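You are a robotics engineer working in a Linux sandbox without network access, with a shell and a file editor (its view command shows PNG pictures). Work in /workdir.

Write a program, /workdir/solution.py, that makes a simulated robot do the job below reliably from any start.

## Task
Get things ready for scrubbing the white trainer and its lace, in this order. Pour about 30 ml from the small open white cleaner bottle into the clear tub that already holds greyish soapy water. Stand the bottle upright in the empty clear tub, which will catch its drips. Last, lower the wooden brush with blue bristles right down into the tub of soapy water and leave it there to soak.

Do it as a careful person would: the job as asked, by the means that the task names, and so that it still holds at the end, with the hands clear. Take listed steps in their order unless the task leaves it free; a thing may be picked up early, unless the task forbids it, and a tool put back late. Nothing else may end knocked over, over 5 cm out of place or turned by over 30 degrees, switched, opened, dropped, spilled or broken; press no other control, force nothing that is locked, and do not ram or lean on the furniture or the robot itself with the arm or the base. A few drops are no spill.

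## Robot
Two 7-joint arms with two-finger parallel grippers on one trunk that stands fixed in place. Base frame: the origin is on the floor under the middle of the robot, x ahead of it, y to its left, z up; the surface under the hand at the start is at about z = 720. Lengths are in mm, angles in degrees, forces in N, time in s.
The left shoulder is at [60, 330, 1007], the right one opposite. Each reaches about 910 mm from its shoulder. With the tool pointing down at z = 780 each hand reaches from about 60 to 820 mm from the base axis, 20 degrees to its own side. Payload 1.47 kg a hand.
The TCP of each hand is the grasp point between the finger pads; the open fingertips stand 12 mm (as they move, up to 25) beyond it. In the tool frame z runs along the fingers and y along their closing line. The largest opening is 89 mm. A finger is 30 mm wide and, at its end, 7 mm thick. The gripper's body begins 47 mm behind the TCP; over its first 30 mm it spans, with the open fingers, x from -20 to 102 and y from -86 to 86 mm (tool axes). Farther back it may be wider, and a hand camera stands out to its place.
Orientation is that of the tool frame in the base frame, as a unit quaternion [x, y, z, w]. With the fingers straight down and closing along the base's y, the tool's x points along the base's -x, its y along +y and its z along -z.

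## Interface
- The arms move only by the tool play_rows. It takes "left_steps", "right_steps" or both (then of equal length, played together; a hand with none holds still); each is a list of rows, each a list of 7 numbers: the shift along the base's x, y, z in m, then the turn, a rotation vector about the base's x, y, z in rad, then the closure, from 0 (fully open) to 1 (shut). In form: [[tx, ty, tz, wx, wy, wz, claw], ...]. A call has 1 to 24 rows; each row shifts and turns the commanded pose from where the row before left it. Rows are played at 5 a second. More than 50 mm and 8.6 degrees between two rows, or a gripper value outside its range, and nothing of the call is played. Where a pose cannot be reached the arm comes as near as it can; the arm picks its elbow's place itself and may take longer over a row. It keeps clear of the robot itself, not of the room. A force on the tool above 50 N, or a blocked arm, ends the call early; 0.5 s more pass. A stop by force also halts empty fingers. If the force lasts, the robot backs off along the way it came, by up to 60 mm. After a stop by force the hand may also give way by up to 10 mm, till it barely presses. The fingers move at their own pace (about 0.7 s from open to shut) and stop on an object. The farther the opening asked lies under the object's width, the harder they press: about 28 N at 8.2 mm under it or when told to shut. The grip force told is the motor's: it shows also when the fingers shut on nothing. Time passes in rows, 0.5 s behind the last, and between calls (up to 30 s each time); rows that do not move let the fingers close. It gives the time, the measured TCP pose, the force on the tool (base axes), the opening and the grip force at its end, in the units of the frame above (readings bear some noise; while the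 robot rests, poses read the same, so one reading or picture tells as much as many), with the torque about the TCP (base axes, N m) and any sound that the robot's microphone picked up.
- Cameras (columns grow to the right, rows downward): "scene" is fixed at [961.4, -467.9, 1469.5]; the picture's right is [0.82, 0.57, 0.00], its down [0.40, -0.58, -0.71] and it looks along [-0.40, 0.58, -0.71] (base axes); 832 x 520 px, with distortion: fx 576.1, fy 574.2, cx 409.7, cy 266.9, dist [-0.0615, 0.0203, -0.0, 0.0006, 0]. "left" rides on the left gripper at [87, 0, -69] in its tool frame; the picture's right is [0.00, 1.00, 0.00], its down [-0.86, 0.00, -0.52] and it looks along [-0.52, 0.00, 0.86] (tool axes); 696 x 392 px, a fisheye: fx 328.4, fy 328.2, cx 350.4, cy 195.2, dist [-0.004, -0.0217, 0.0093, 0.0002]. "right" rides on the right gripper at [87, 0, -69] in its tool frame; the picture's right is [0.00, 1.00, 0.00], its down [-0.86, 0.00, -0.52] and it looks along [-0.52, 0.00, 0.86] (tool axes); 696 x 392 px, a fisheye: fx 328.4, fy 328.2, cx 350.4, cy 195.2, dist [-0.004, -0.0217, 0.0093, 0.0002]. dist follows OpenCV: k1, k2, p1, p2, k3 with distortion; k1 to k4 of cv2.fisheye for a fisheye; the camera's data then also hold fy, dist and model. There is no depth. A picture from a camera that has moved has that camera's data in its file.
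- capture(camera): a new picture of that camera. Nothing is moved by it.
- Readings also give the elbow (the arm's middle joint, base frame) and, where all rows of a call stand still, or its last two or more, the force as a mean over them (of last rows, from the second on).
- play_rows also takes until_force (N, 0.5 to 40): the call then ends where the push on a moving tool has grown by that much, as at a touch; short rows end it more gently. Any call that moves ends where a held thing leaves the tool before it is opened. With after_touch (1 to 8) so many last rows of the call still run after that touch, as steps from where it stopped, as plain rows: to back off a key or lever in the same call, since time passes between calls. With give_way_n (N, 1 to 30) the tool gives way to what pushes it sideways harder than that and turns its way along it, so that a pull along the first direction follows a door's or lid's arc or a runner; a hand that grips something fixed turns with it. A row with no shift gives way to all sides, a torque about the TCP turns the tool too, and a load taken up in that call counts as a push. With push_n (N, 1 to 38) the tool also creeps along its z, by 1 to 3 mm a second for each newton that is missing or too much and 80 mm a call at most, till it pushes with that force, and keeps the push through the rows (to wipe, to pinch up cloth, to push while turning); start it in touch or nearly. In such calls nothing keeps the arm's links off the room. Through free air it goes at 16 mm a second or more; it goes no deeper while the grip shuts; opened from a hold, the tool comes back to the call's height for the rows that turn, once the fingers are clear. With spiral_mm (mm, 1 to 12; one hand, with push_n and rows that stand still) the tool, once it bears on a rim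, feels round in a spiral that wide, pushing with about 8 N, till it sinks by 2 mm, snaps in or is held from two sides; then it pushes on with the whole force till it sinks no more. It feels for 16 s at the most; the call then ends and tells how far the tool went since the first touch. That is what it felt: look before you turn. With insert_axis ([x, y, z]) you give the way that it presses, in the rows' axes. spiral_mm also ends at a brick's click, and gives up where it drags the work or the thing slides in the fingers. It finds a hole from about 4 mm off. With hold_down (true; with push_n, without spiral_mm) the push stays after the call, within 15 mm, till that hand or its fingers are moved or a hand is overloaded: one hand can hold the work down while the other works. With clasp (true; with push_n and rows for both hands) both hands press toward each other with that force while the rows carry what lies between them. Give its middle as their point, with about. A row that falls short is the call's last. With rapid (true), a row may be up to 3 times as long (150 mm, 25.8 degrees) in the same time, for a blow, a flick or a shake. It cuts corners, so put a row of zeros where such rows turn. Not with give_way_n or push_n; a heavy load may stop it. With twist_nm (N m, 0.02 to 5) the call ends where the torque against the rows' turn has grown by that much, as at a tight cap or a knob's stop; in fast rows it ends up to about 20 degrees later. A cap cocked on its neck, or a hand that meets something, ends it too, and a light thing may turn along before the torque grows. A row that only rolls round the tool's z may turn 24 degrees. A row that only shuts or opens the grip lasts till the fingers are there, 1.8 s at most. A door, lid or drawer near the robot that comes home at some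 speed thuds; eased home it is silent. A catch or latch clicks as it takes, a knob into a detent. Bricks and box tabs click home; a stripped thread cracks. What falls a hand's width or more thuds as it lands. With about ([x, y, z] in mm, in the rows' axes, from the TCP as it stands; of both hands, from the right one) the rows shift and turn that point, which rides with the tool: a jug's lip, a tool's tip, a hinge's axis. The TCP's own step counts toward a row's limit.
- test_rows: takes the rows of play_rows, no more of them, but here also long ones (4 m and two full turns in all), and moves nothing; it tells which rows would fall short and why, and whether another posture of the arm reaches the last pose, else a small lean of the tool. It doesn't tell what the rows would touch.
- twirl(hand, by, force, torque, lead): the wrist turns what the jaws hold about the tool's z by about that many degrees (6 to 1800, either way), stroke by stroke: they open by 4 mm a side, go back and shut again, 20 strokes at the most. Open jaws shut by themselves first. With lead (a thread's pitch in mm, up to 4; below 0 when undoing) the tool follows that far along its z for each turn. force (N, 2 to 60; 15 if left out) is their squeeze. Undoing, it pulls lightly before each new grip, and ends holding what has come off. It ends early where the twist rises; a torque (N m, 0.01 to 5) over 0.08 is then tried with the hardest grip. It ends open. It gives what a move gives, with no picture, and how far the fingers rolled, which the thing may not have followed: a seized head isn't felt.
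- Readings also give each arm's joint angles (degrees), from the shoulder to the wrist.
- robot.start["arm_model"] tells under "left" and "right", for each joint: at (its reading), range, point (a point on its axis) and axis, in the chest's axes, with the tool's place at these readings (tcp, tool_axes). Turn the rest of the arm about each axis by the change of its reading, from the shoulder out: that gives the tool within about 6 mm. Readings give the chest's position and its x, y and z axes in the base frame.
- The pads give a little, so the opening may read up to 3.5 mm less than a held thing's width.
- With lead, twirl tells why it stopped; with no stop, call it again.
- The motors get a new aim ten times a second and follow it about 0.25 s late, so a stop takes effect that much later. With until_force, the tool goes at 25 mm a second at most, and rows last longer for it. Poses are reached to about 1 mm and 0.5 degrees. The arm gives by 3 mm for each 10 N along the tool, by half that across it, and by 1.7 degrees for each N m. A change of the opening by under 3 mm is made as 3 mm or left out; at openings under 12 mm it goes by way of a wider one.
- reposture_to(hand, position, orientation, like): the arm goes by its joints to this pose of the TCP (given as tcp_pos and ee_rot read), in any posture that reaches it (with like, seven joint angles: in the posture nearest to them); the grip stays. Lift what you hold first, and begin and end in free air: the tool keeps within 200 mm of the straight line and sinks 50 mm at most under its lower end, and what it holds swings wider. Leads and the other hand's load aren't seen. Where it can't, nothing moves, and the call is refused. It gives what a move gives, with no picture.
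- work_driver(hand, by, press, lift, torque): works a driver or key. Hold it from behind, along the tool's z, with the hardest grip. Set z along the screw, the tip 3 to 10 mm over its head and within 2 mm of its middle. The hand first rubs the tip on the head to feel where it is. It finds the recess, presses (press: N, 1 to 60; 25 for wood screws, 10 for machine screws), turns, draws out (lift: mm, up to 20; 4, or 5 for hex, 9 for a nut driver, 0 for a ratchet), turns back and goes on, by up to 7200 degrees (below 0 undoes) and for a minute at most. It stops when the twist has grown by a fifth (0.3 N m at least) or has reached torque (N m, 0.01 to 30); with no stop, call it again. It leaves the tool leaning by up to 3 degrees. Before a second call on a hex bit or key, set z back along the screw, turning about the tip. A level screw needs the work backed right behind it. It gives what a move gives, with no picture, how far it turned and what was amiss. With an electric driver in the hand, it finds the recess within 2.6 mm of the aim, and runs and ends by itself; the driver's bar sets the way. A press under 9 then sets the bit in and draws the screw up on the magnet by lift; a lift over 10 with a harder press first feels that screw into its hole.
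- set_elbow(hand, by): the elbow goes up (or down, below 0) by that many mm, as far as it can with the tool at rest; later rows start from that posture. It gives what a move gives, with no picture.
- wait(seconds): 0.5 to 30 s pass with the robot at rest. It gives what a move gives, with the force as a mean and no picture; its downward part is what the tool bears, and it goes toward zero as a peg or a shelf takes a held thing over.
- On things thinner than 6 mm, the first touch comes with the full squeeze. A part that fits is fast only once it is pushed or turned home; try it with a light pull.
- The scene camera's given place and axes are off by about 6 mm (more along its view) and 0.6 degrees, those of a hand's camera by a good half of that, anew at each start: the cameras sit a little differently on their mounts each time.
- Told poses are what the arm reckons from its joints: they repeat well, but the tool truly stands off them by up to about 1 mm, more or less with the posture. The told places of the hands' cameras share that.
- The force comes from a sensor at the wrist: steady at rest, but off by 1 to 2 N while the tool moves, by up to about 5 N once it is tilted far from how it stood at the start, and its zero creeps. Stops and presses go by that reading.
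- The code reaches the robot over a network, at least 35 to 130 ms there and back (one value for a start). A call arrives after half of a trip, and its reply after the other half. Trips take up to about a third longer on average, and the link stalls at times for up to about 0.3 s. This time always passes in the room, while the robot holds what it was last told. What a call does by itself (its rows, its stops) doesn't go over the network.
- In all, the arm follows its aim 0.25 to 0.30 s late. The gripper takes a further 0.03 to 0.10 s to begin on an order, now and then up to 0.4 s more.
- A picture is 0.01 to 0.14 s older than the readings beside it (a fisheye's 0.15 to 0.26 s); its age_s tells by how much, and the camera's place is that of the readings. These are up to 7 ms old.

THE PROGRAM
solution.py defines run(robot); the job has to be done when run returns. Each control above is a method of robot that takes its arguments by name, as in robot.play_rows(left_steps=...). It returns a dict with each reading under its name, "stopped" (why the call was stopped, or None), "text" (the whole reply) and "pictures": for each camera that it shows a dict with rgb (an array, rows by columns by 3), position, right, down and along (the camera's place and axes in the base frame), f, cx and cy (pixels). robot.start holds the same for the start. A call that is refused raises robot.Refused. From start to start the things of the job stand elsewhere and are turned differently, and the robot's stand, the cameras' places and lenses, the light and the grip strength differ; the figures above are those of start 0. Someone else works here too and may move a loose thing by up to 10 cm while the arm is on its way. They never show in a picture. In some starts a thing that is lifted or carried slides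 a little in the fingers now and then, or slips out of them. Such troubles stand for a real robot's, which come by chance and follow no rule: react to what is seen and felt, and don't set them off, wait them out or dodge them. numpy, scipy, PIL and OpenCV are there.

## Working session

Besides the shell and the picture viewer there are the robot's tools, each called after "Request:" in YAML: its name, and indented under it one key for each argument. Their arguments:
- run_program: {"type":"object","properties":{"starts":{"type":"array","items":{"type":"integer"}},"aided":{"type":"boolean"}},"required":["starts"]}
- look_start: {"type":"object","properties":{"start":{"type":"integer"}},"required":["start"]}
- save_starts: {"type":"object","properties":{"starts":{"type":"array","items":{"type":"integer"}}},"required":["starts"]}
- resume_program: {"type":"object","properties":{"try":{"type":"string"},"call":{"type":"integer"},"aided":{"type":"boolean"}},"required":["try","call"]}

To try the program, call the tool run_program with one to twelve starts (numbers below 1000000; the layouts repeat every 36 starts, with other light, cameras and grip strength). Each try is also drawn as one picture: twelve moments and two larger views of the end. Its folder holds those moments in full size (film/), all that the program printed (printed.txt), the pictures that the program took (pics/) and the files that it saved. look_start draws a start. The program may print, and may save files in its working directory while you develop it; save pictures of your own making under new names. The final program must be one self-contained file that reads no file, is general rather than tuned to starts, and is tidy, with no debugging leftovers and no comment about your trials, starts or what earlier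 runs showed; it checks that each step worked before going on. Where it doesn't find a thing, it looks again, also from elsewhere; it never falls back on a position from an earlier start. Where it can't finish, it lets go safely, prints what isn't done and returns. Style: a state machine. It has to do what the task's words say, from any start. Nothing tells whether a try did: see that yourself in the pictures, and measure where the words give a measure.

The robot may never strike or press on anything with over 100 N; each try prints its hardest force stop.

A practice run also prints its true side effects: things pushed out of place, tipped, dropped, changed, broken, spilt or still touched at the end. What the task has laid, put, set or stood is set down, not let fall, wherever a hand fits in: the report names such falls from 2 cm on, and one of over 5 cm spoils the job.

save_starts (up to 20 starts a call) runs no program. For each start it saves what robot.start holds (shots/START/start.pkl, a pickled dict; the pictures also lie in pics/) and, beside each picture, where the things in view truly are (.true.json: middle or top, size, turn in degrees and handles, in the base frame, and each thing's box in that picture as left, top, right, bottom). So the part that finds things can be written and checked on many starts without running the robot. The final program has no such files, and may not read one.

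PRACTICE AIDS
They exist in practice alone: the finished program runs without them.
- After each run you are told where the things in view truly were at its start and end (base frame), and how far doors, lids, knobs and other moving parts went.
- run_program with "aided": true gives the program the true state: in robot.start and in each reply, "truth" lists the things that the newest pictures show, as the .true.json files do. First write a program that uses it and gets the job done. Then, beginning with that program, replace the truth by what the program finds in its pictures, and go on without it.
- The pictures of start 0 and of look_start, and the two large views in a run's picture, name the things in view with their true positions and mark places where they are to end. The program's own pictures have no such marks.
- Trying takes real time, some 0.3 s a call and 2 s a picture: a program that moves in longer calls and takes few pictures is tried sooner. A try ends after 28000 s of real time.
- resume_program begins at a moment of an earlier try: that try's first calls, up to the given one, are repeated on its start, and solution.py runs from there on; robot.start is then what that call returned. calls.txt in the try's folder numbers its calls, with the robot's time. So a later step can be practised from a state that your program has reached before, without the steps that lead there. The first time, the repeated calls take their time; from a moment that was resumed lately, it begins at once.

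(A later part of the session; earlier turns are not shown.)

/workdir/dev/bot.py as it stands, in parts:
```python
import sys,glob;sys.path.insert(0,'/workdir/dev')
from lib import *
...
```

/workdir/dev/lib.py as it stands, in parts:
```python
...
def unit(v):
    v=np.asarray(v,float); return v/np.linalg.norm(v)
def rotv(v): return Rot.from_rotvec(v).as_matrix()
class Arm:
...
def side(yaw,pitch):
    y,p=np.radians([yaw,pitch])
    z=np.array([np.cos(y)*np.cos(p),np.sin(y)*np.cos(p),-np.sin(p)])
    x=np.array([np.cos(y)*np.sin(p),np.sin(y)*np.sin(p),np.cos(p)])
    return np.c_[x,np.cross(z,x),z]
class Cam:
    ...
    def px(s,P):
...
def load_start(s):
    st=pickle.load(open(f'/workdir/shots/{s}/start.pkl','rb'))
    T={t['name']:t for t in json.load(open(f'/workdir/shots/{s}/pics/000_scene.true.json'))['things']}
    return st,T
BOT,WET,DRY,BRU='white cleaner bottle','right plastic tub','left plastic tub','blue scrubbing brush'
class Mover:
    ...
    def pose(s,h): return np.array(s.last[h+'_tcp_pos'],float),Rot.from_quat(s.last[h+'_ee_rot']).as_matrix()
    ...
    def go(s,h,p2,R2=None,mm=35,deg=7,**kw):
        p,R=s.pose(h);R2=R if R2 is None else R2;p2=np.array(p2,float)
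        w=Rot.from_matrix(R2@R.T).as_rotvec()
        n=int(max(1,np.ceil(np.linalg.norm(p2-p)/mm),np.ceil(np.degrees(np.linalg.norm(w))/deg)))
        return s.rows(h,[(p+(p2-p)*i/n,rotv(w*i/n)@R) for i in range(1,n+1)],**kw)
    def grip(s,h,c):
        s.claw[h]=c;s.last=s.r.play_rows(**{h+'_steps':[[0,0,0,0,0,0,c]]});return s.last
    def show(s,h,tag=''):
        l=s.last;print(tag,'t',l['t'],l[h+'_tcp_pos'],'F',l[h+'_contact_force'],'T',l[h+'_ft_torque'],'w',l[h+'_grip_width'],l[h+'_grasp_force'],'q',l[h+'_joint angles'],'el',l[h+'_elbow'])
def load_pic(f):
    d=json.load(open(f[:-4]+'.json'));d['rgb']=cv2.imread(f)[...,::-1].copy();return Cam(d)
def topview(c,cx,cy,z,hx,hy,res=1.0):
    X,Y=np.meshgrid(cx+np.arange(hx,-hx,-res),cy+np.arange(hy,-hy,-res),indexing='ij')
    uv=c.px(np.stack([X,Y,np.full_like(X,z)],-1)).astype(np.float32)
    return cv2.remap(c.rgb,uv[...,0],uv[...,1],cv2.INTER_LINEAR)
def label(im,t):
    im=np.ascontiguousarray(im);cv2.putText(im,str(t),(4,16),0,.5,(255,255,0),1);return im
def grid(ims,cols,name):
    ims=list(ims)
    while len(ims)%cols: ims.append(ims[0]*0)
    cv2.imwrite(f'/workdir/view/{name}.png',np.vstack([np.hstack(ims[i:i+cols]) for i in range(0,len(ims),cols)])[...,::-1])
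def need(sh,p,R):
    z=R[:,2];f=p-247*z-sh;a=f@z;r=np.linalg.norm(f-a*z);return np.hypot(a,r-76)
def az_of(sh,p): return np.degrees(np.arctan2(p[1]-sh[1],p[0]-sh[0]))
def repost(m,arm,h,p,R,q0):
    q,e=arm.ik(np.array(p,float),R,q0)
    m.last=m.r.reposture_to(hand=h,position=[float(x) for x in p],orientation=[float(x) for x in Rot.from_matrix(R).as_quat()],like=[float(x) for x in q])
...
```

Request:
run_program:
  starts: [12,3,21]
  aided: true

```text
start 12: the program ran to its end; ended at 255 s after 206 calls; force stops 0; side effects: empty tub was pushed out of place; picture: runs/007_start12/film.png
truly, at the start (base frame, mm): white cleaner bottle middle [904.0, 66.0, 777.0], turned -5.0 degrees; right plastic tub middle [613.0, -12.0, 751.0], turned -76.0 degrees; left plastic tub middle [659.0, -190.0, 751.0], turned -104.0 degrees; blue scrubbing brush middle [808.0, 166.0, 737.0], turned 113.0 degrees; purple toothbrush middle [574.0, 161.0, 728.0], turned 40.0 degrees; black suede brush middle [630.0, 259.0, 730.0], turned -20.0 degrees; white shoelace middle [555.0, 429.0, 735.0]
truly, at the end (base frame, mm): white cleaner bottle middle [672.0, -188.0, 777.0], turned -63.0 degrees; right plastic tub middle [613.0, -12.0, 751.0], turned -76.0 degrees; left plastic tub middle [621.0, -252.0, 751.0], turned -120.0 degrees; blue scrubbing brush middle [808.0, 166.0, 737.0], turned 113.0 degrees; sponge middle [726.0, -338.0, 736.0]; purple toothbrush middle [574.0, 161.0, 728.0], turned 40.0 degrees; black polishing block middle [923.0, -177.0, 742.0], turned -94.0 degrees; white bottle cap middle [900.0, -30.0, 734.0], turned -90.0 degrees; pale soft brush middle [850.0, -350.0, 737.0], turned -98.0 degrees
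truly, parts that move: spray bottle trigger turns from 0 (shut) to 20 (open) degrees: -0 at the start, -0 to -0 on the way, -0 at the end
 t 9.7 [469.7, 169.4, 1010.4] F [0.3, 0.1, 0.2] T [0.0, 0.03, -0.01] w 88.8 0.1 q [2.3, -32.2, 18.9, 161.4, -17.1, 0.5, 30.0] el [-55.2, 318.1, 1281.1]
 t 9.7 [469.8, -169.9, 1010.5] F [-2.2, 0.6, -0.8] T [-0.01, -0.36, -0.06] w 88.8 0.1 q [2.9, -32.1, 18.1, 161.7, -16.8, -0.2, 29.2] el [-54.1, -319.1, 1282.0]
left 30 11 640.9671116586032
at t 18.0 [882.9, 72.8, 797.3] F [0.4, 0.0, 0.4] T [0.01, 0.06, -0.01] w 88.8 0.0 q [-164.5, -79.5, 174.5, 47.2, -33.6, -8.6, 36.7] el [348.1, 254.8, 1009.1]
[893.50081719  69.28133515 792.        ] [-10.60081719   3.51866485   5.3       ]
weights [-3.28  0.73  0.67  0.77  0.86  0.77  0.83  0.85  0.75  0.65] mean 0.360
STOPPED stopped in row 5 (left hand): the held thing left the tool; the commanded pose is now the measured one
[(60, np.float64(0.0)), (68, np.float64(0.0)), (72, np.float64(0.0)), (75, np.float64(0.0)), (78, np.float64(0.0)), (81, np.float64(0.0)), (84, np.float64(0.0)), (87, np.float64(0.0)), (90, np.float64(0.0)), (93, np.float64(0.0)), (96, np.float64(0.0)), (99, np.float64(0.0)), (102, np.float64(0.0))]
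 t 147.9 [639.0, 10.0, 850.2] F [0.8, 0.1, 0.3] T [0.01, 0.06, -0.05] w 0.0 22.0 q [-105.1, -72.8, 106.8, 114.0, -32.9, -59.3, -46.9] el [182.9, 68.9, 1079.0]
STOPPED stopped in row 5 (left hand): the arm was blocked; the commanded pose is now the measured one
STOPPED stopped in row 2 (left hand): the force on the tool changed by as much as was asked; the commanded pose now lies on the row's line, as far along as the tool got
down t 164.8 [864.0, 76.5, 852.6] F [0.4, 0.5, 1.3] T [-0.02, 0.04, -0.05] w 0.0 21.8 q [-156.3, -68.3, 158.1, 63.6, -33.4, -19.2, 49.3] el [334.0, 231.1, 1069.9]
STOPPED stopped in row 2 (left hand): the arm was blocked; the commanded pose is now the measured one
weights [-7.68 -5.76 -3.71 -0.71 -1.65  0.72  0.85  0.97  0.93  0.88] mean -1.516
STOPPED stopped in row 6 (left hand): the arm was blocked; the commanded pose is now the measured one
STOPPED stopped in row 2 (left hand): the force on the tool changed by as much as was asked; the commanded pose now lies on the row's line, as far along as the tool got
tub t 249.6 [661.3, -201.1, 855.0] F [0.5, 0.3, 1.6] T [0.09, 0.05, 0.0] w 4.4 26.1 q [-125.0, -62.2, 150.4, 80.8, -26.3, -29.5, 46.5] el [242.1, 115.0, 1103.1]
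 t 250.8 [661.6, -201.4, 854.5] F [0.5, 0.5, 0.0] T [-0.03, 0.02, -0.06] w 58.0 0.1 q [-125.7, -62.0, 151.3, 80.5, -27.2, -29.0, 46.9] el [244.0, 116.9, 1104.2]

start 3: the program ran to its end; ended at 238 s after 200 calls; force stops 0; side effects: none; picture: runs/007_start3/film.png
truly, at the start (base frame, mm): white cleaner bottle middle [735.0, -82.0, 777.0], turned -34.0 degrees; right plastic tub middle [630.0, -40.0, 751.0], turned 0.0 degrees; left plastic tub middle [796.0, -204.0, 751.0], turned -88.0 degrees; blue scrubbing brush middle [843.0, 97.0, 737.0], turned -164.0 degrees; purple toothbrush middle [624.0, 111.0, 728.0], turned 40.0 degrees; white shoelace middle [605.0, 379.0, 735.0]; black suede brush middle [680.0, 209.0, 730.0], turned -20.0 degrees
truly, at the end (base frame, mm): white cleaner bottle middle [798.0, -204.0, 781.0], turned -40.0 degrees; right plastic tub middle [621.0, -37.0, 751.0], turned -3.0 degrees; left plastic tub middle [796.0, -204.0, 751.0], turned -88.0 degrees; blue scrubbing brush middle [843.0, 97.0, 737.0], turned -164.0 degrees; sponge middle [780.0, -380.0, 736.0]; black polishing block middle [973.0, -227.0, 742.0], turned -94.0 degrees; pale soft brush middle [900.0, -400.0, 737.0], turned -98.0 degrees; white bottle cap middle [950.0, -80.0, 734.0], turned -90.0 degrees; white shoelace middle [605.0, 379.0, 735.0]; purple toothbrush middle [624.0, 111.0, 728.0], turned 40.0 degrees; green toothbrush middle [990.0, -420.0, 728.0], turned -86.0 degrees; spray bottle trigger middle [1108.0, -372.0, 945.0], turned to -0.0 degrees (shut 0.0, open 20.0)
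truly, parts that move: spray bottle trigger turns from 0 (shut) to 20 (open) degrees: -0 at the start, -0 to -0 on the way, -0 at the end; small spray bottle trigger turns from 0 (shut) to 20 (open) degrees: -0 at the start, -0 to -0 on the way, -0 at the end
 t 9.8 [469.5, 169.7, 1009.9] F [0.3, 3.1, -0.3] T [-0.32, 0.0, -0.37] w 88.8 0.0 q [2.7, -32.0, 17.5, 161.6, -20.5, -0.4, 32.4] el [-53.0, 320.0, 1282.0]
 t 9.8 [469.5, -169.9, 1010.3] F [0.5, 0.0, 0.0] T [0.01, 0.03, 0.01] w 88.8 0.1 q [1.9, -32.3, 19.3, 161.7, -16.4, -0.1, 29.5] el [-55.0, -316.1, 1281.0]
right 35 0 492.4496946164425
at t 17.4 [734.9, -81.4, 792.6] F [0.3, 0.3, -0.5] T [-0.01, -0.06, -0.03] w 88.8 0.0 q [-138.4, -57.3, 145.0, 101.1, -28.5, -34.6, 48.8] el [282.2, -173.1, 1129.1]
[735. -82. 792.] [-0.1  0.6  0.6]
weights [0.82 0.87 0.68 0.83 0.86 0.82 0.73 0.89 0.8  0.65] mean 0.795
[(60, np.float64(0.0)), (68, np.float64(0.0)), (72, np.float64(0.0)), (75, np.float64(0.0)), (78, np.float64(0.0)), (81, np.float64(0.0)), (84, np.float64(371.25)), (87, np.float64(370.75)), (90, np.float64(1477.25)), (93, np.float64(1465.5)), (96, np.float64(2605.25))]
 t 141.6 [669.1, -48.9, 831.9] F [0.4, 0.2, -1.3] T [0.02, -0.06, -0.02] w 40.0 26.3 q [-110.9, -75.4, 104.8, 107.8, -40.3, -57.1, -40.5] el [210.0, -80.0, 1067.9]
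STOPPED stopped in row 5 (right hand): the force on the tool changed by as much as was asked; the commanded pose now lies on the row's line, as far along as the tool got
down t 156.9 [697.8, -95.5, 794.5] F [0.1, 0.5, 0.3] T [0.06, -0.04, -0.01] w 40.0 27.4 q [-132.5, -54.7, 140.5, 111.8, -25.0, -40.4, 46.5] el [262.1, -159.0, 1142.9]
weights [0.48 0.48 0.46 0.46 0.44 0.46 0.4  0.5  0.51 0.4 ] mean 0.459
STOPPED stopped in row 4 (right hand): the force on the tool changed by as much as was asked; the commanded pose now lies on the row's line, as far along as the tool got
tub t 233.3 [796.2, -204.3, 799.6] F [0.1, 0.0, 0.3] T [0.0, -0.04, 0.01] w 40.0 27.7 q [-150.6, -60.0, 143.9, 92.5, -34.8, -30.8, 57.0] el [315.0, -221.9, 1117.1]
 t 234.3 [796.2, -204.3, 799.5] F [0.3, 0.0, -0.3] T [0.0, -0.02, 0.0] w 58.0 0.1 q [-150.6, -60.0, 143.9, 92.5, -34.8, -30.8, 57.0] el [315.0, -221.9, 1117.1]

start 21: the program ran to its end; ended at 269 s after 206 calls; force stops 2, the hardest at 58 N; side effects: none; picture: runs/007_start21/film.png
truly, at the start (base frame, mm): white cleaner bottle middle [758.0, -9.0, 777.0], turned -81.0 degrees; right plastic tub middle [617.0, 0.0, 751.0], turned 1.0 degrees; left plastic tub middle [650.0, -160.0, 751.0], turned -90.0 degrees; blue scrubbing brush middle [771.0, 91.0, 737.0], turned -170.0 degrees; purple toothbrush middle [574.0, 161.0, 728.0], turned 40.0 degrees; black suede brush middle [630.0, 259.0, 730.0], turned -20.0 degrees; white shoelace middle [555.0, 429.0, 735.0]
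truly, at the end (base frame, mm): white cleaner bottle middle [720.0, -16.0, 777.0], turned -99.0 degrees; right plastic tub middle [617.0, 0.0, 751.0], turned 1.0 degrees; left plastic tub middle [650.0, -160.0, 751.0], turned -90.0 degrees; blue scrubbing brush middle [771.0, 91.0, 737.0], turned -170.0 degrees; sponge middle [730.0, -330.0, 736.0]; white shoelace middle [555.0, 429.0, 735.0]; pale soft brush middle [850.0, -350.0, 737.0], turned -98.0 degrees; black polishing block middle [923.0, -177.0, 742.0], turned -94.0 degrees; purple toothbrush middle [574.0, 161.0, 728.0], turned 40.0 degrees; black suede brush middle [630.0, 259.0, 730.0], turned -20.0 degrees; white bottle cap middle [900.0, -30.0, 734.0], turned -90.0 degrees; unlaced white trainer middle [680.0, 486.0, 773.0], turned -138.0 degrees
truly, parts that move: spray bottle trigger turns from 0 (shut) to 20 (open) degrees: -0 at the start, -0 to -0 on the way, -0 at the end
 t 9.7 [469.9, 169.4, 1009.8] F [0.3, -0.3, 0.0] T [0.03, 0.04, 0.03] w 88.8 0.1 q [2.3, -32.0, 18.1, 161.5, -20.3, -0.3, 32.4] el [-52.8, 318.0, 1282.1]
 t 9.7 [470.0, -169.6, 1010.1] F [-0.1, 0.5, 0.9] T [-0.06, 0.09, -0.06] w 88.8 0.2 q [2.1, -32.1, 19.2, 161.6, -16.1, -0.2, 29.4] el [-54.0, -317.0, 1282.0]
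right 35 0 539.7461136334226
at t 17.1 [758.0, -8.3, 792.3] F [-0.4, 0.2, 0.9] T [-0.06, 0.06, -0.05] w 88.8 0.1 q [-143.2, -60.7, 154.7, 86.6, -31.9, -25.7, 47.2] el [296.9, -181.0, 1109.0]
[758.  -9. 792.] [0.  0.7 0.3]
weights [0.6  0.73 0.71 0.69 0.69 0.77 0.71 0.69 0.66 0.69] mean 0.694
STOPPED stopped in row 5 (right hand): the held thing left the tool; the commanded pose is now the measured one
[(60, np.float64(0.0)), (68, np.float64(0.0)), (72, np.float64(0.0)), (75, np.float64(0.0)), (78, np.float64(0.0)), (81, np.float64(0.0)), (84, np.float64(0.0)), (87, np.float64(0.0)), (90, np.float64(0.0)), (93, np.float64(0.0)), (96, np.float64(0.0)), (99, np.float64(0.0)), (102, np.float64(0.0))]
 t 143.9 [655.8, -0.8, 834.9] F [-0.4, 0.2, 0.6] T [-0.07, 0.03, -0.03] w 0.0 23.0 q [-107.1, -78.5, 101.8, 104.7, -41.0, -57.5, -48.1] el [194.0, -69.0, 1054.9]
STOPPED stopped in row 5 (right hand): the force on the tool passed its limit at 51 N (the readings are from after the stop); the commanded pose is now the measured one
STOPPED stopped in row 3 (right hand): the force on the tool changed by as much as was asked; the commanded pose now lies on the row's line, as far along as the tool got
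down t 160.0 [730.7, -19.6, 852.6] F [-0.5, 0.1, 2.2] T [-0.08, 0.03, -0.04] w 0.0 21.9 q [-135.6, -51.9, 146.2, 99.3, -31.2, -32.5, 48.7] el [264.1, -171.1, 1153.8]
STOPPED stopped in row 1 (right hand): the force on the tool passed its limit at 58 N (the readings are from after the stop); the commanded pose is now the measured one
weights [-1.987e+01 -8.690e+00 -7.630e+00 -6.570e+00 -6.280e+00 -2.390e+00
  1.000e-02  4.000e-02  2.000e-02 -3.000e-02] mean -5.139
tub t 264.6 [650.2, -159.3, 787.1] F [-0.4, -0.1, 0.0] T [0.0, -0.03, 0.0] w 0.0 22.8 q [-127.9, -53.8, 134.5, 126.4, -20.6, -49.9, 45.4] el [247.9, -149.0, 1150.1]
 t 265.8 [650.1, -159.5, 786.8] F [-0.7, 0.1, 0.5] T [-0.03, 0.0, -0.03] w 58.1 0.1 q [-127.9, -53.9, 134.5, 126.4, -20.5, -50.0, 45.4] el [247.9, -149.0, 1150.1]
```

```bash
cd /workdir; grep -n "" runs/007_start21/calls.txt | sed -n '72,82p' | tr '\n' ';'; ls runs/007_start21/film runs/007_start21/pics | grep png | tr '\n' ' '; cd dev; python3 - <<'E'
from lib import *
import glob
A=[];B=[];C=[]
fs=sorted(glob.glob('/workdir/runs/007_start3/pics/*_right.png'))
for f in fs[-12:-5]+fs[-5:-4]:
    c=load_pic(f)
    A.append(label(cv2.resize(c.rgb[190:360,260:430],(220,220),interpolation=cv2.INTER_CUBIC),f[-13:-4]))
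    B.append(topview(c,630,-40,735,55,55,0.5))
grid(A+B,8,'a')
f21=sorted(glob.glob('/workdir/runs/007_start21/pics/*_right.png'));f12=sorted(glob.glob('/workdir/runs/007_start12/pics/*_left.png'))
grid([label(cv2.resize(load_pic(f).rgb,(580,327),interpolation=cv2.INTER_AREA),f[-30:]) for f in [f21[1],f21[6],f21[7],f12[1],f12[4],f12[6]]],3,'b')
E
```

```text
72:72 77.7 s play_rows;73:73 78.8 s play_rows;74:74 79.6 s play_rows;75:75 80.7 s wait;76:76 81.7 s play_rows;77:77 82.8 s wait;78:78 83.6 s play_rows;79:79 85.1 s play_rows;80:80 85.2 s capture;81:81 86.8 s play_rows;82:82 88.5 s play_rows;00_0s.png 01_16s.png 02_31s.png 03_54s.png 04_73s.png 05_93s.png 06_116s.png 07_140s.png 08_159s.png 09_202s.png 10_237s.png 11_269s.png 000_left.png 000_right.png 000_scene.png 005_left.png 006_right.png 007_scene.png 010_right.png 013_right.png 015_right.png 017_right.png 094_right.png 097_right.png 101_right.png 105_right.png 108_right.png 112_right.png 115_right.png 119_right.png 122_right.png 126_right.png 129_right.png 133_right.png 136_right.png 140_right.png 143_right.png 147_right.png 149_right.png 150_scene.png 227_right.png 230_right.png 236_right.png 238_right.png 
```

View /workdir/view/a.png

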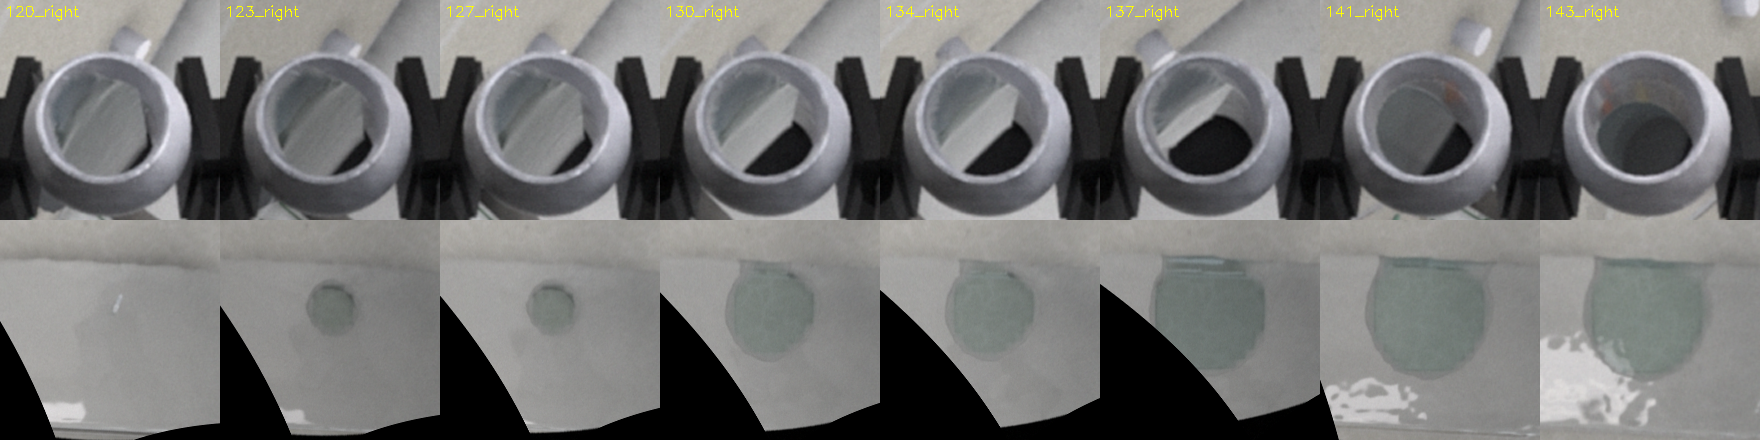

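View /workdir/view/b.png

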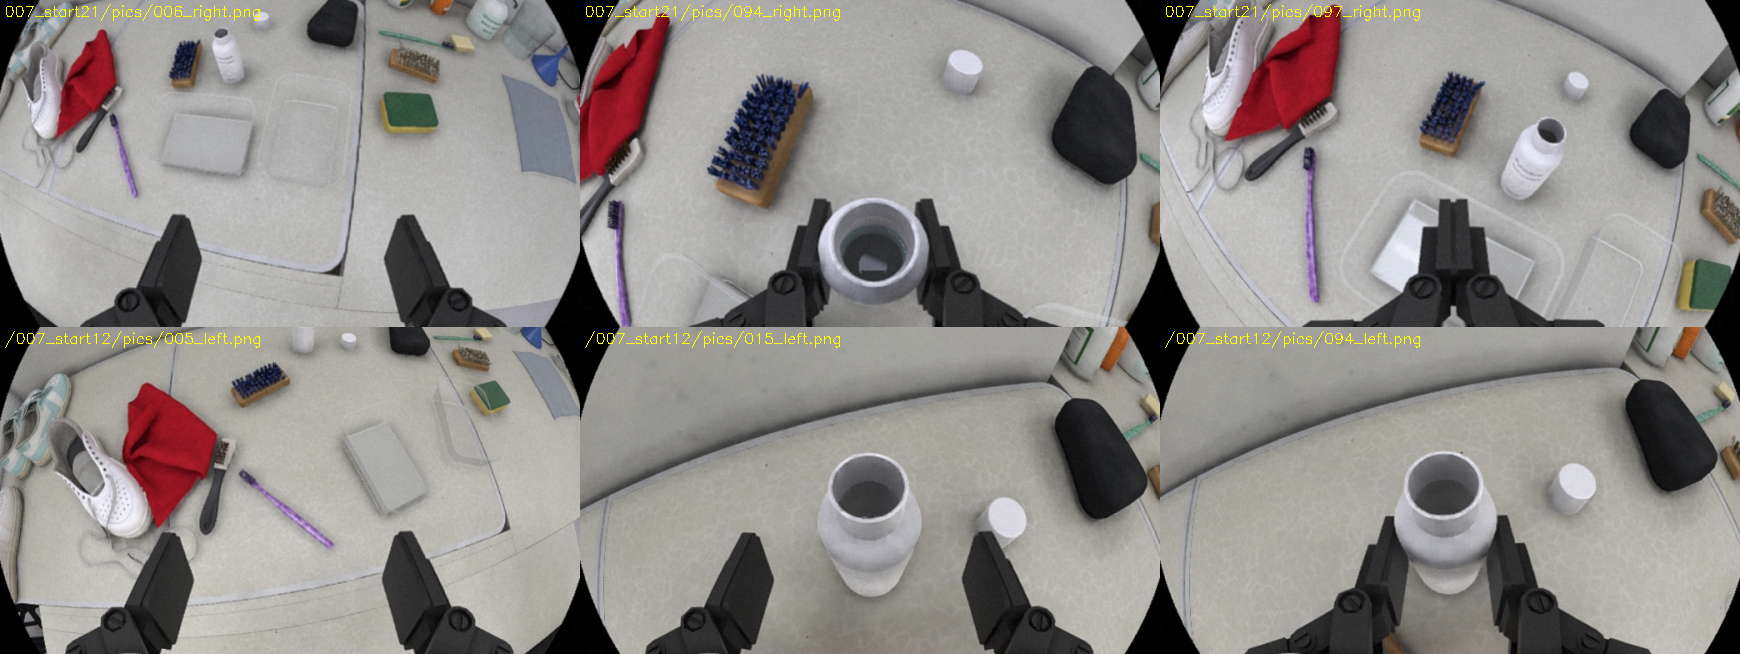

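```bash
cd /workdir
cat > solution.py <<'E'
import sys;sys.path.insert(0,'/workdir/dev')
from lib import *
Q0=np.array([15,45,0,100,0,-10,20.])
def run(robot):
    T={t['name']:t for t in robot.start['truth']}
    m=Mover(robot);h='left';arm=Arm(robot.start,h)
    m.go('right',[380,-380,1050])
    b=np.array(T[BOT]['centre']);az=az_of(arm.shoulder,b)
    R=side(az-12,30);f=side(az-12,0)[:,2];u=unit(f*900-[0,0,150]);
    repost(m,arm,h,arm.shoulder+u*800,side(az-12,27),Q0);m.show(h)
    R=side(az-12,26.6)
    for d in (880,890,895,900,905):
        m.go(h,arm.shoulder+u*d,R,mm=10);p,Q=m.pose(h);print(d,np.linalg.norm(p-arm.shoulder).round(1),need(arm.shoulder,p,Q).round(1),m.last[h+'_joint angles'])
    print(robot.test_rows(left_steps=[[*(u*.004),0,0,0,0]])['text'][:400])
    for d in (896,900,904):
        try:
            repost(m,arm,h,arm.shoulder+u*d,R,np.array(m.last[h+'_joint angles']));p,Q=m.pose(h);print('rep',d,np.linalg.norm(p-arm.shoulder).round(1),m.last[h+'_joint angles'])
        except robot.Refused as e: print(d,e)
    m.go(h,arm.shoulder+u*750+[0,0,50],R)
    c=np.array(T[BRU]['centre']);yaw=(T[BRU]['yaw']+90)%180-90;R=side(yaw,90)
    repost(m,arm,h,np.r_[c[:2]-[60,0],900],R,Q0);m.show(h);robot.capture(camera=h)
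    m.go(h,np.r_[c[:2],800],R);robot.capture(camera=h)
    for tip in (28,22,17,12,7):
        m.grip(h,.3);m.go(h,np.r_[c[:2],720+tip+24],R,mm=12);m.grip(h,1.);print(tip,m.last[h+'_grip_width'],m.pose(h)[0],m.last[h+'_contact_force'])
    robot.capture(camera=h)
    tub=np.array(T[WET]['centre']);ty=(T[WET]['yaw']+180)%180-90;R1=side(ty,90)
    m.go(h,np.r_[c[:2],850],R,mm=20);m.show(h);m.go(h,np.r_[tub[:2],850],R1);robot.capture(camera=h)
    m.go(h,np.r_[tub[:2],790],R1,mm=15);robot.capture(camera=h)
    m.go(h,np.r_[tub[:2],745],R1,mm=3,until_force=2);m.show(h,'down');robot.capture(camera=h);robot.capture(camera='scene')
    m.grip(h,1-50/89);m.show(h,'open');m.go(h,np.r_[tub[:2],850],R1,mm=12);robot.capture(camera=h)
E
```

```text
(no output)
```

Request:
run_program:
  starts: [14]
  aided: true

```text
start 14: the program ran to its end; ended at 58 s after 44 calls; force stops 0; side effects: none; picture: runs/008_start14/film.png
truly, at the start (base frame, mm): white cleaner bottle middle [870.0, 183.0, 777.0], turned -116.0 degrees; right plastic tub middle [580.0, 60.0, 751.0], turned 0.0 degrees; left plastic tub middle [650.0, -110.0, 751.0], turned -90.0 degrees; blue scrubbing brush middle [747.0, 144.0, 737.0], turned 81.0 degrees; purple toothbrush middle [574.0, 211.0, 728.0], turned 40.0 degrees; black suede brush middle [630.0, 309.0, 730.0], turned -20.0 degrees
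truly, at the end (base frame, mm): white cleaner bottle middle [870.0, 183.0, 777.0], turned -116.0 degrees; right plastic tub middle [580.0, 60.0, 751.0], turned 0.0 degrees; left plastic tub middle [650.0, -110.0, 751.0], turned -90.0 degrees; blue scrubbing brush middle [581.0, 63.0, 741.0], turned -90.0 degrees; purple toothbrush middle [574.0, 211.0, 728.0], turned 40.0 degrees; black suede brush middle [630.0, 309.0, 730.0], turned -20.0 degrees; white bottle cap middle [900.0, 20.0, 734.0], turned -90.0 degrees; sponge middle [730.0, -280.0, 736.0]; red cloth middle [739.0, 404.0, 733.0], its own corners [[571.0, 409.0, 743.0], [752.0, 394.0, 725.0], [831.0, 487.0, 723.0], [788.0, 413.0, 773.0]], 45% lying open; black polishing block middle [923.0, -127.0, 742.0], turned -94.0 degrees; white shoelace middle [555.0, 479.0, 735.0]
truly, parts that move: spray bottle trigger turns from 0 (shut) to 20 (open) degrees: -0 at the start, -0 to -0 on the way, -0 at the end; small spray bottle trigger turns from 0 (shut) to 20 (open) degrees: -0 at the start, -0 to -0 on the way, -0 at the end
 t 6.3 [789.9, 30.9, 875.5] F [-0.2, -0.4, -0.2] T [0.01, -0.05, 0.06] w 88.8 0.0 q [25.1, 52.6, -5.3, 89.9, -4.8, -25.6, 8.2] el [302.1, 222.0, 1143.0]
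880 880.6 622.1 [21.7, 71.6, -0.8, 55.5, -7.1, -10.5, 6.9]
890 890.3 631.9 [21.6, 75.2, -0.3, 48.8, -6.6, -7.4, 7.0]
895 894.7 636.3 [21.9, 77.4, -0.9, 44.9, -6.5, -5.7, 6.8]
900 899.9 641.5 [21.0, 80.2, 1.6, 39.4, -7.3, -3.0, 5.1]
905 904.9 646.5 [21.2, 84.7, 2.1, 31.4, -6.7, 0.5, 4.9]
every row is in reach
rep 896 895.8 [21.6, 77.9, -0.3, 43.8, -6.9, -5.0, 6.8]
rep 900 899.5 [21.5, 80.0, 0.3, 39.8, -6.9, -3.0, 6.4]
rep 904 904.4 [21.4, 83.6, 1.1, 33.2, -6.7, -0.1, 5.6]
 t 19.8 [686.7, 144.5, 899.6] F [-0.2, 0.0, 0.0] T [0.01, -0.02, 0.0] w 88.8 0.1 q [37.3, 44.8, -33.4, 69.8, 24.3, 72.1, 85.4] el [267.1, 208.9, 1184.1]
28 39.6 [747.6 143.8 772.3] [0.2, -0.1, 0.0]
22 39.3 [746.3 144.6 766.2] [0.0, -0.1, 0.1]
17 39.3 [747.8 143.  763. ] [-0.4, -0.6, 3.5]
12 43.9 [746.6 143.5 756.1] [0.0, 0.1, 0.3]
7 43.9 [747.5 144.6 751.2] [0.1, 0.0, 0.1]
 t 42.4 [746.7, 143.5, 850.8] F [0.0, -0.4, -0.3] T [0.07, 0.0, -0.01] w 43.9 22.9 q [24.4, 65.1, -27.2, 38.5, 25.1, 80.1, 88.6] el [329.9, 233.9, 1088.0]
STOPPED stopped in row 15 (left hand): the force on the tool changed by as much as was asked; the commanded pose now lies on the row's line, as far along as the tool got
down t 54.0 [580.9, 59.9, 755.3] F [0.1, 0.1, 0.6] T [0.03, 0.02, 0.0] w 43.9 22.8 q [28.2, 38.5, -1.0, 99.3, 1.1, 42.3, -63.4] el [256.9, 225.1, 1204.1]
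open t 55.3 [580.9, 59.8, 755.2] F [0.2, -0.1, 0.4] T [0.02, 0.02, 0.0] w 50.5 0.2 q [28.5, 38.7, -1.2, 98.8, 0.8, 43.0, -63.0] el [257.9, 224.1, 1203.0]
```

```bash
cd /workdir
cat > dev/bp.py <<'E'
from lib import *
import itertools
def plan(sh,c,yaw):
    az=az_of(sh,c);rel=(yaw-az+90)%180-90;sg=1 if rel>0 else -1;best=None
    for d,rho,tau,off in itertools.product(range(0,36,5),range(0,25,3),range(0,52,3),(0,10,20)):
        cost=(d/30)**2+(rho/12)**2+(tau/60)**2+(off/40)**2
        if best and cost>=best[0]: continue
        psi=az+rel-sg*d;f=side(psi,0)[:,2]
        R=rotv(-sg*np.radians(rho)*f)@side(psi,90-tau)
        low=min((R@[x,y,z])[2] for x in(-15,15) for y,z in((-51,12),(51,12),(-40,20),(40,20),(-29,24),(29,24)))
        ctr=np.r_[c[:2],0]-off*side(az+rel,0)[:,2]
        p=ctr-np.r_[R[:2,2],0]*16;p[2]=724-low
        if need(sh,p,R)<643: best=(cost,d,rho,tau,off,p,R,rel)
    return best
if __name__=='__main__':
    for s in range(36):
        st,T=load_start(s);sh=Arm(st,'left' if s!=32 else 'right').shoulder;b=plan(sh,np.array(T[BRU]['centre']),T[BRU]['yaw'])
        print(s,round(b[-1]),b[1:5],end=' | ')
E
cd dev; python3 bp.py; cd ..
cat > solution.py <<'E'
import sys;sys.path.insert(0,'/workdir/dev')
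from lib import *
from bp import plan
Q0=np.array([15,45,0,100,0,-10,20.])
def run(robot):
    T={t['name']:t for t in robot.start['truth']}
    m=Mover(robot);h='left';arm=Arm(robot.start,h)
    m.go('right',[380,-380,1050])
    c=np.array(T[BRU]['centre']);b=plan(arm.shoulder,c,T[BRU]['yaw']);p,R=b[5:7];print(b[1:5],T[BRU]['yaw'])
    u=unit(np.r_[(c-arm.shoulder)[:2],0])
    def tr(tag):
        t={t['name']:t for t in robot.capture(camera=h)['truth']}[BRU];print(tag,m.last[h+'_grip_width'],t['centre'],t['yaw'],t['tilt'],(m.pose(h)[0]-p).round(1),m.last[h+'_contact_force'])
    repost(m,arm,h,p+[0,0,140]-50*u,R,Q0)
    m.go(h,p+[0,0,50],R);m.go(h,p,R,mm=4,until_force=4);tr('at')
    m.grip(h,1.);tr('shut');robot.capture(camera='scene')
    m.go(h,p+[0,0,40],R,mm=15);tr('up')
    Z=rotv([0,0,np.radians(-np.sign(b[-1])*20)])
    m.go(h,p+[0,0,40]-100*u,Z@R,mm=20);m.go(h,p+[0,0,-4]-100*u,Z@R,mm=4,until_force=2);tr('down')
    m.grip(h,0.2);tr('open');m.go(h,p+[0,0,100]-100*u,Z@R,mm=20);tr('end')
E
```

```text
0 87 (30, 9, 39, 0) | 1 -24 (5, 0, 33, 0) | 2 -60 (0, 0, 3, 0) | 3 33 (5, 0, 30, 0) | 4 78 (0, 0, 0, 0) | 5 -33 (0, 0, 15, 0) | 6 -67 (5, 3, 24, 0) | 7 14 (0, 0, 9, 0) | 8 65 (5, 3, 18, 0) | 9 21 (0, 0, 9, 0) | 10 14 (0, 0, 6, 0) | 11 -89 (0, 0, 0, 0) | 12 -55 (5, 0, 18, 0) | 13 44 (5, 0, 27, 0) | 14 -84 (0, 0, 0, 0) | 15 -83 (15, 6, 18, 0) | 16 -61 (15, 3, 42, 10) | 17 -83 (0, 0, 0, 0) | 18 40 (0, 0, 3, 0) | 19 -29 (0, 0, 6, 0) | 20 13 (0, 0, 12, 0) | 21 29 (0, 0, 9, 0) | 22 -56 (10, 3, 27, 0) | 23 31 (0, 0, 12, 0) | 24 -44 (0, 0, 6, 0) | 25 -81 (15, 3, 30, 0) | 26 -64 (0, 3, 12, 0) | 27 90 (10, 6, 9, 0) | 28 -36 (0, 0, 18, 0) | 29 -30 (0, 0, 15, 0) | 30 67 (0, 0, 9, 0) | 31 52 (0, 0, 15, 0) | 32 -39 (0, 0, 3, 0) | 33 45 (0, 0, 6, 0) | 34 -82 (0, 0, 0, 0) | 35 -89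 (35, 6, 45, 0) | 
```

Request:
run_program:
  starts: [0,16,15]
  aided: true

```text
start 0: the program ran to its end; ended at 25 s after 17 calls; force stops 0; side effects: none; picture: runs/009_start0/film.png
truly, at the start (base frame, mm): white cleaner bottle middle [848.0, -51.0, 777.0], turned -92.0 degrees; right plastic tub middle [590.0, 67.0, 751.0], turned -96.0 degrees; left plastic tub middle [665.0, -136.0, 751.0], turned 82.0 degrees; blue scrubbing brush middle [863.0, 192.0, 737.0], turned 77.0 degrees; purple toothbrush middle [624.0, 211.0, 728.0], turned 40.0 degrees; black suede brush middle [680.0, 309.0, 730.0], turned -20.0 degrees; white shoelace middle [605.0, 479.0, 735.0]
truly, at the end (base frame, mm): white cleaner bottle middle [848.0, -51.0, 777.0], turned -92.0 degrees; right plastic tub middle [590.0, 67.0, 751.0], turned -96.0 degrees; left plastic tub middle [665.0, -136.0, 751.0], turned 82.0 degrees; blue scrubbing brush middle [773.0, 208.0, 737.0], turned 30.0 degrees; black suede brush middle [680.0, 309.0, 730.0], turned -20.0 degrees; purple toothbrush middle [624.0, 211.0, 728.0], turned 40.0 degrees; red cloth middle [789.0, 404.0, 733.0], its own corners [[621.0, 409.0, 743.0], [802.0, 394.0, 725.0], [881.0, 487.0, 723.0], [838.0, 413.0, 773.0]], 45% lying open; white bottle cap middle [950.0, 20.0, 734.0], turned -90.0 degrees; white shoelace middle [605.0, 479.0, 735.0]; unlaced white trainer middle [730.0, 536.0, 773.0], turned -138.0 degrees; black polishing block middle [973.0, -127.0, 742.0], turned -94.0 degrees
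(30, 9, 39, 0) 77.0
at 88.8 [863.0, 192.0, 737.0] 77.0 0 [-0.5 -0.4  1.2] [1.1, 1.1, -0.2]
shut 45.6 [867.0, 194.0, 738.0] 52.0 1 [-0.1 -1.5  5.2] [1.1, 0.9, 4.4]
up 44.8 [867.0, 197.0, 767.0] 51.0 2 [-0.5  1.2 35.6] [1.0, 1.2, -0.9]
STOPPED stopped in row 11 (left hand): the force on the tool changed by as much as was asked; the commanded pose now lies on the row's line, as far along as the tool got
down 44.8 [773.0, 208.0, 738.0] 31.0 2 [-97.2  17.1   6.4] [1.1, 0.9, 0.4]
open 70.8 [773.0, 208.0, 737.0] 30.0 0 [-97.3  17.1   6.3] [1.1, 1.0, -0.1]
end 70.8 [773.0, 208.0, 737.0] 30.0 0 [-99.3  17.4  98.4] [1.1, 1.1, -0.3]

start 16: the program ran to its end; ended at 22 s after 17 calls; force stops 0; side effects: none; picture: runs/009_start16/film.png
truly, at the start (base frame, mm): white cleaner bottle middle [759.0, -49.0, 777.0], turned 45.0 degrees; right plastic tub middle [594.0, 15.0, 751.0], turned 95.0 degrees; left plastic tub middle [700.0, -160.0, 751.0], turned -90.0 degrees; blue scrubbing brush middle [866.0, 137.0, 737.0], turned 106.0 degrees; purple toothbrush middle [624.0, 161.0, 728.0], turned 40.0 degrees
truly, at the end (base frame, mm): white cleaner bottle middle [759.0, -49.0, 777.0], turned 45.0 degrees; right plastic tub middle [594.0, 15.0, 751.0], turned 95.0 degrees; left plastic tub middle [700.0, -160.0, 751.0], turned -90.0 degrees; blue scrubbing brush middle [780.0, 164.0, 737.0], turned 138.0 degrees; black suede brush middle [680.0, 259.0, 730.0], turned -20.0 degrees; purple toothbrush middle [624.0, 161.0, 728.0], turned 40.0 degrees; red cloth middle [789.0, 354.0, 733.0], its own corners [[621.0, 359.0, 743.0], [802.0, 344.0, 725.0], [881.0, 437.0, 723.0], [838.0, 363.0, 773.0]], 45% lying open; white bottle cap middle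 [950.0, -30.0, 734.0], turned -90.0 degrees; white shoelace middle [605.0, 429.0, 735.0]; unlaced white trainer middle [730.0, 486.0, 773.0], turned -138.0 degrees; black polishing block middle [973.0, -177.0, 742.0], turned -94.0 degrees
(15, 3, 42, 10) 106.0
at 88.8 [866.0, 137.0, 737.0] 106.0 0 [-0.1 -0.6 -0.1] [-0.2, 0.4, -0.4]
shut 44.9 [870.0, 135.0, 737.0] 118.0 0 [ 0.1 -0.3  0.5] [-0.3, 0.5, -0.1]
up 44.9 [870.0, 135.0, 776.0] 118.0 1 [ 0.2 -0.4 39.8] [-0.3, 0.6, -1.0]
STOPPED stopped in row 12 (left hand): the force on the tool changed by as much as was asked; the commanded pose now lies on the row's line, as far along as the tool got
down 44.9 [780.0, 164.0, 737.0] 138.0 0 [-96.3  23.7   0.6] [0.0, 0.5, 0.1]
open 70.8 [780.0, 164.0, 737.0] 138.0 0 [-97.   23.1   0.8] [0.0, 0.4, -0.1]
end 70.8 [780.0, 164.0, 737.0] 138.0 0 [-97.2  23.8  99.4] [-0.2, 0.6, -0.2]

start 15: the program ran to its end; ended at 23 s after 17 calls; force stops 0; side effects: none; picture: runs/009_start15/film.png
truly, at the start (base frame, mm): white cleaner bottle middle [924.0, 141.0, 777.0], turned -74.0 degrees; right plastic tub middle [625.0, 114.0, 751.0], turned 77.0 degrees; left plastic tub middle [650.0, -60.0, 751.0], turned -90.0 degrees; blue scrubbing brush middle [824.0, 250.0, 737.0], turned -89.0 degrees; purple toothbrush middle [574.0, 262.0, 728.0], turned 40.0 degrees; sponge middle [730.0, -230.0, 736.0]
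truly, at the end (base frame, mm): white cleaner bottle middle [924.0, 141.0, 777.0], turned -74.0 degrees; right plastic tub middle [625.0, 114.0, 751.0], turned 77.0 degrees; left plastic tub middle [650.0, -60.0, 751.0], turned -90.0 degrees; blue scrubbing brush middle [728.0, 260.0, 737.0], turned -55.0 degrees; black suede brush middle [630.0, 359.0, 730.0], turned -20.0 degrees; purple toothbrush middle [574.0, 262.0, 728.0], turned 40.0 degrees; red cloth middle [739.0, 454.0, 733.0], its own corners [[571.0, 459.0, 743.0], [752.0, 444.0, 725.0], [830.0, 537.0, 723.0], [788.0, 463.0, 773.0]], 45% lying open; white bottle cap middle [900.0, 70.0, 734.0], turned -90.0 degrees; white shoelace middle [555.0, 530.0, 735.0]; unlaced white trainer middle [680.0, 586.0, 773.0], turned -138.0 degrees; black polishing block middle [923.0, -77.0, 742.0], turned -94.0 degrees
(15, 6, 18, 0) -89.0
at 89.0 [824.0, 250.0, 737.0] -89.0 0 [ 0.2 -0.7 -1.2] [-0.3, 0.0, 0.3]
shut 44.8 [826.0, 248.0, 737.0] -75.0 0 [ 0.3 -0.7  0.1] [0.0, -0.3, 2.7]
up 44.8 [825.0, 249.0, 776.0] -75.0 0 [-0.7 -0.5 38.4] [-0.3, 0.3, -0.7]
STOPPED stopped in row 12 (left hand): the force on the tool changed by as much as was asked; the commanded pose now lies on the row's line, as far along as the tool got
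down 44.8 [728.0, 260.0, 737.0] -55.0 0 [-98.4   9.4  -0.2] [0.2, 0.1, 0.3]
open 70.7 [728.0, 260.0, 737.0] -55.0 0 [-98.9   9.9  -0.3] [0.0, -0.1, 0.1]
end 70.7 [728.0, 260.0, 737.0] -55.0 0 [-99.6  11.2  99.8] [-0.5, 0.3, -0.8]
```

```bash
cd /workdir; df -h . | tail -1
cd dev; python3 - <<'E'
from lib import *
print({tuple(np.round(load_start(s)[0][h+'_ee_rot'],1)+0) for s in range(36) for h in('left','right')})
# pour geometry: clearance and patch visibility
H=[[x,y,z] for x,y,z in [(15,27,24),(-15,27,24),(15,36,-15),(-15,36,-15),(15,54,-37),(-15,54,-37),(6,72,-52),(-6,72,-52),(25,52,-47),(-25,52,-47),(35,50,-140),(-35,50,-140),(-57,14,-80),(-57,14,-115),(104,13,-76),(80,13,-60),(90,13,-98)]]
H=np.array(H+[[x,-y,z] for x,y,z in H],float)
st,T=load_start(0);d=dict(st['pictures']['left'])
for pitch in (30,35,42):
  for phi in (45,55,65):
    o=''
    for th in (60,75,85,95,105,115):
        R0=side(0,pitch);f=side(phi,0)[:,2];R=rotv(np.radians(th)*np.cross([0,0,1],f))@R0
        lip=R@R0.T@(np.array([0,0,42])+12*f);p=np.array([0,0,815])-lip
        low=(p+H@R.T)[:,2].min()
        d.update(position=p+R@[87,0,-69],right=R[:,1],down=R@[-.8557,0,-.5174],along=R@[-.5174,0,.8557]);c=Cam(d)
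        A=np.linspace(0,6.28,40);r=np.sqrt(np.linspace(0,1,12))[:,None]*32;uv=c.px(np.stack([r*np.cos(A),r*np.sin(A),737+0*r*A],-1))
        vis=((uv[...,1]>2)&(np.hypot(*(uv-c.c).T).T<330)).mean()
        o+=f' | {th}: low {low:.0f} vis {vis:.2f} tp {np.degrees(np.arcsin(-R[2,2])):.0f}'
    print(pitch,phi,o)
E
```

```text
/dev/vda        252G  1.7G   80G   3% /
{(np.float64(0.0), np.float64(1.0), np.float64(0.0), np.float64(0.0))}
30 45  | 60: low 767 vis 1.00 tp 51 | 75: low 778 vis 1.00 tp 46 | 85: low 784 vis 1.00 tp 41 | 95: low 792 vis 0.94 tp 35 | 105: low 799 vis 0.79 tp 28 | 115: low 790 vis 0.57 tp 20
30 55  | 60: low 766 vis 1.00 tp 43 | 75: low 779 vis 1.00 tp 38 | 85: low 785 vis 1.00 tp 33 | 95: low 792 vis 1.00 tp 27 | 105: low 796 vis 0.85 tp 21 | 115: low 787 vis 0.62 tp 14
30 65  | 60: low 766 vis 1.00 tp 35 | 75: low 778 vis 1.00 tp 29 | 85: low 779 vis 1.00 tp 24 | 95: low 781 vis 0.95 tp 19 | 105: low 784 vis 0.81 tp 13 | 115: low 784 vis 0.59 tp 7
35 45  | 60: low 768 vis 1.00 tp 52 | 75: low 778 vis 1.00 tp 45 | 85: low 784 vis 1.00 tp 39 | 95: low 792 vis 0.93 tp 32 | 105: low 797 vis 0.74 tp 24 | 115: low 783 vis 0.51 tp 16
35 55  | 60: low 767 vis 1.00 tp 44 | 75: low 778 vis 1.00 tp 37 | 85: low 785 vis 1.00 tp 31 | 95: low 791 vis 0.98 tp 25 | 105: low 793 vis 0.79 tp 18 | 115: low 781 vis 0.55 tp 11
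35 65  | 60: low 766 vis 1.00 tp 36 | 75: low 778 vis 1.00 tp 29 | 85: low 778 vis 1.00 tp 23 | 95: low 779 vis 0.90 tp 17 | 105: low 781 vis 0.73 tp 11 | 115: low 780 vis 0.53 tp 4
42 45  | 60: low 768 vis 1.00 tp 52 | 75: low 777 vis 1.00 tp 43 | 85: low 784 vis 0.99 tp 36 | 95: low 792 vis 0.88 tp 28 | 105: low 786 vis 0.66 tp 20 | 115: low 773 vis 0.43 tp 11
42 55  | 60: low 768 vis 1.00 tp 45 | 75: low 778 vis 1.00 tp 36 | 85: low 785 vis 1.00 tp 29 | 95: low 788 vis 0.91 tp 21 | 105: low 787 vis 0.69 tp 14 | 115: low 773 vis 0.47 tp 6
42 65  | 60: low 767 vis 1.00 tp 37 | 75: low 777 vis 1.00 tp 28 | 85: low 776 vis 0.97 tp 22 | 95: low 777 vis 0.82 tp 15 | 105: low 778 vis 0.63 tp 7 | 115: low 774 vis 0.35 tp 0
```

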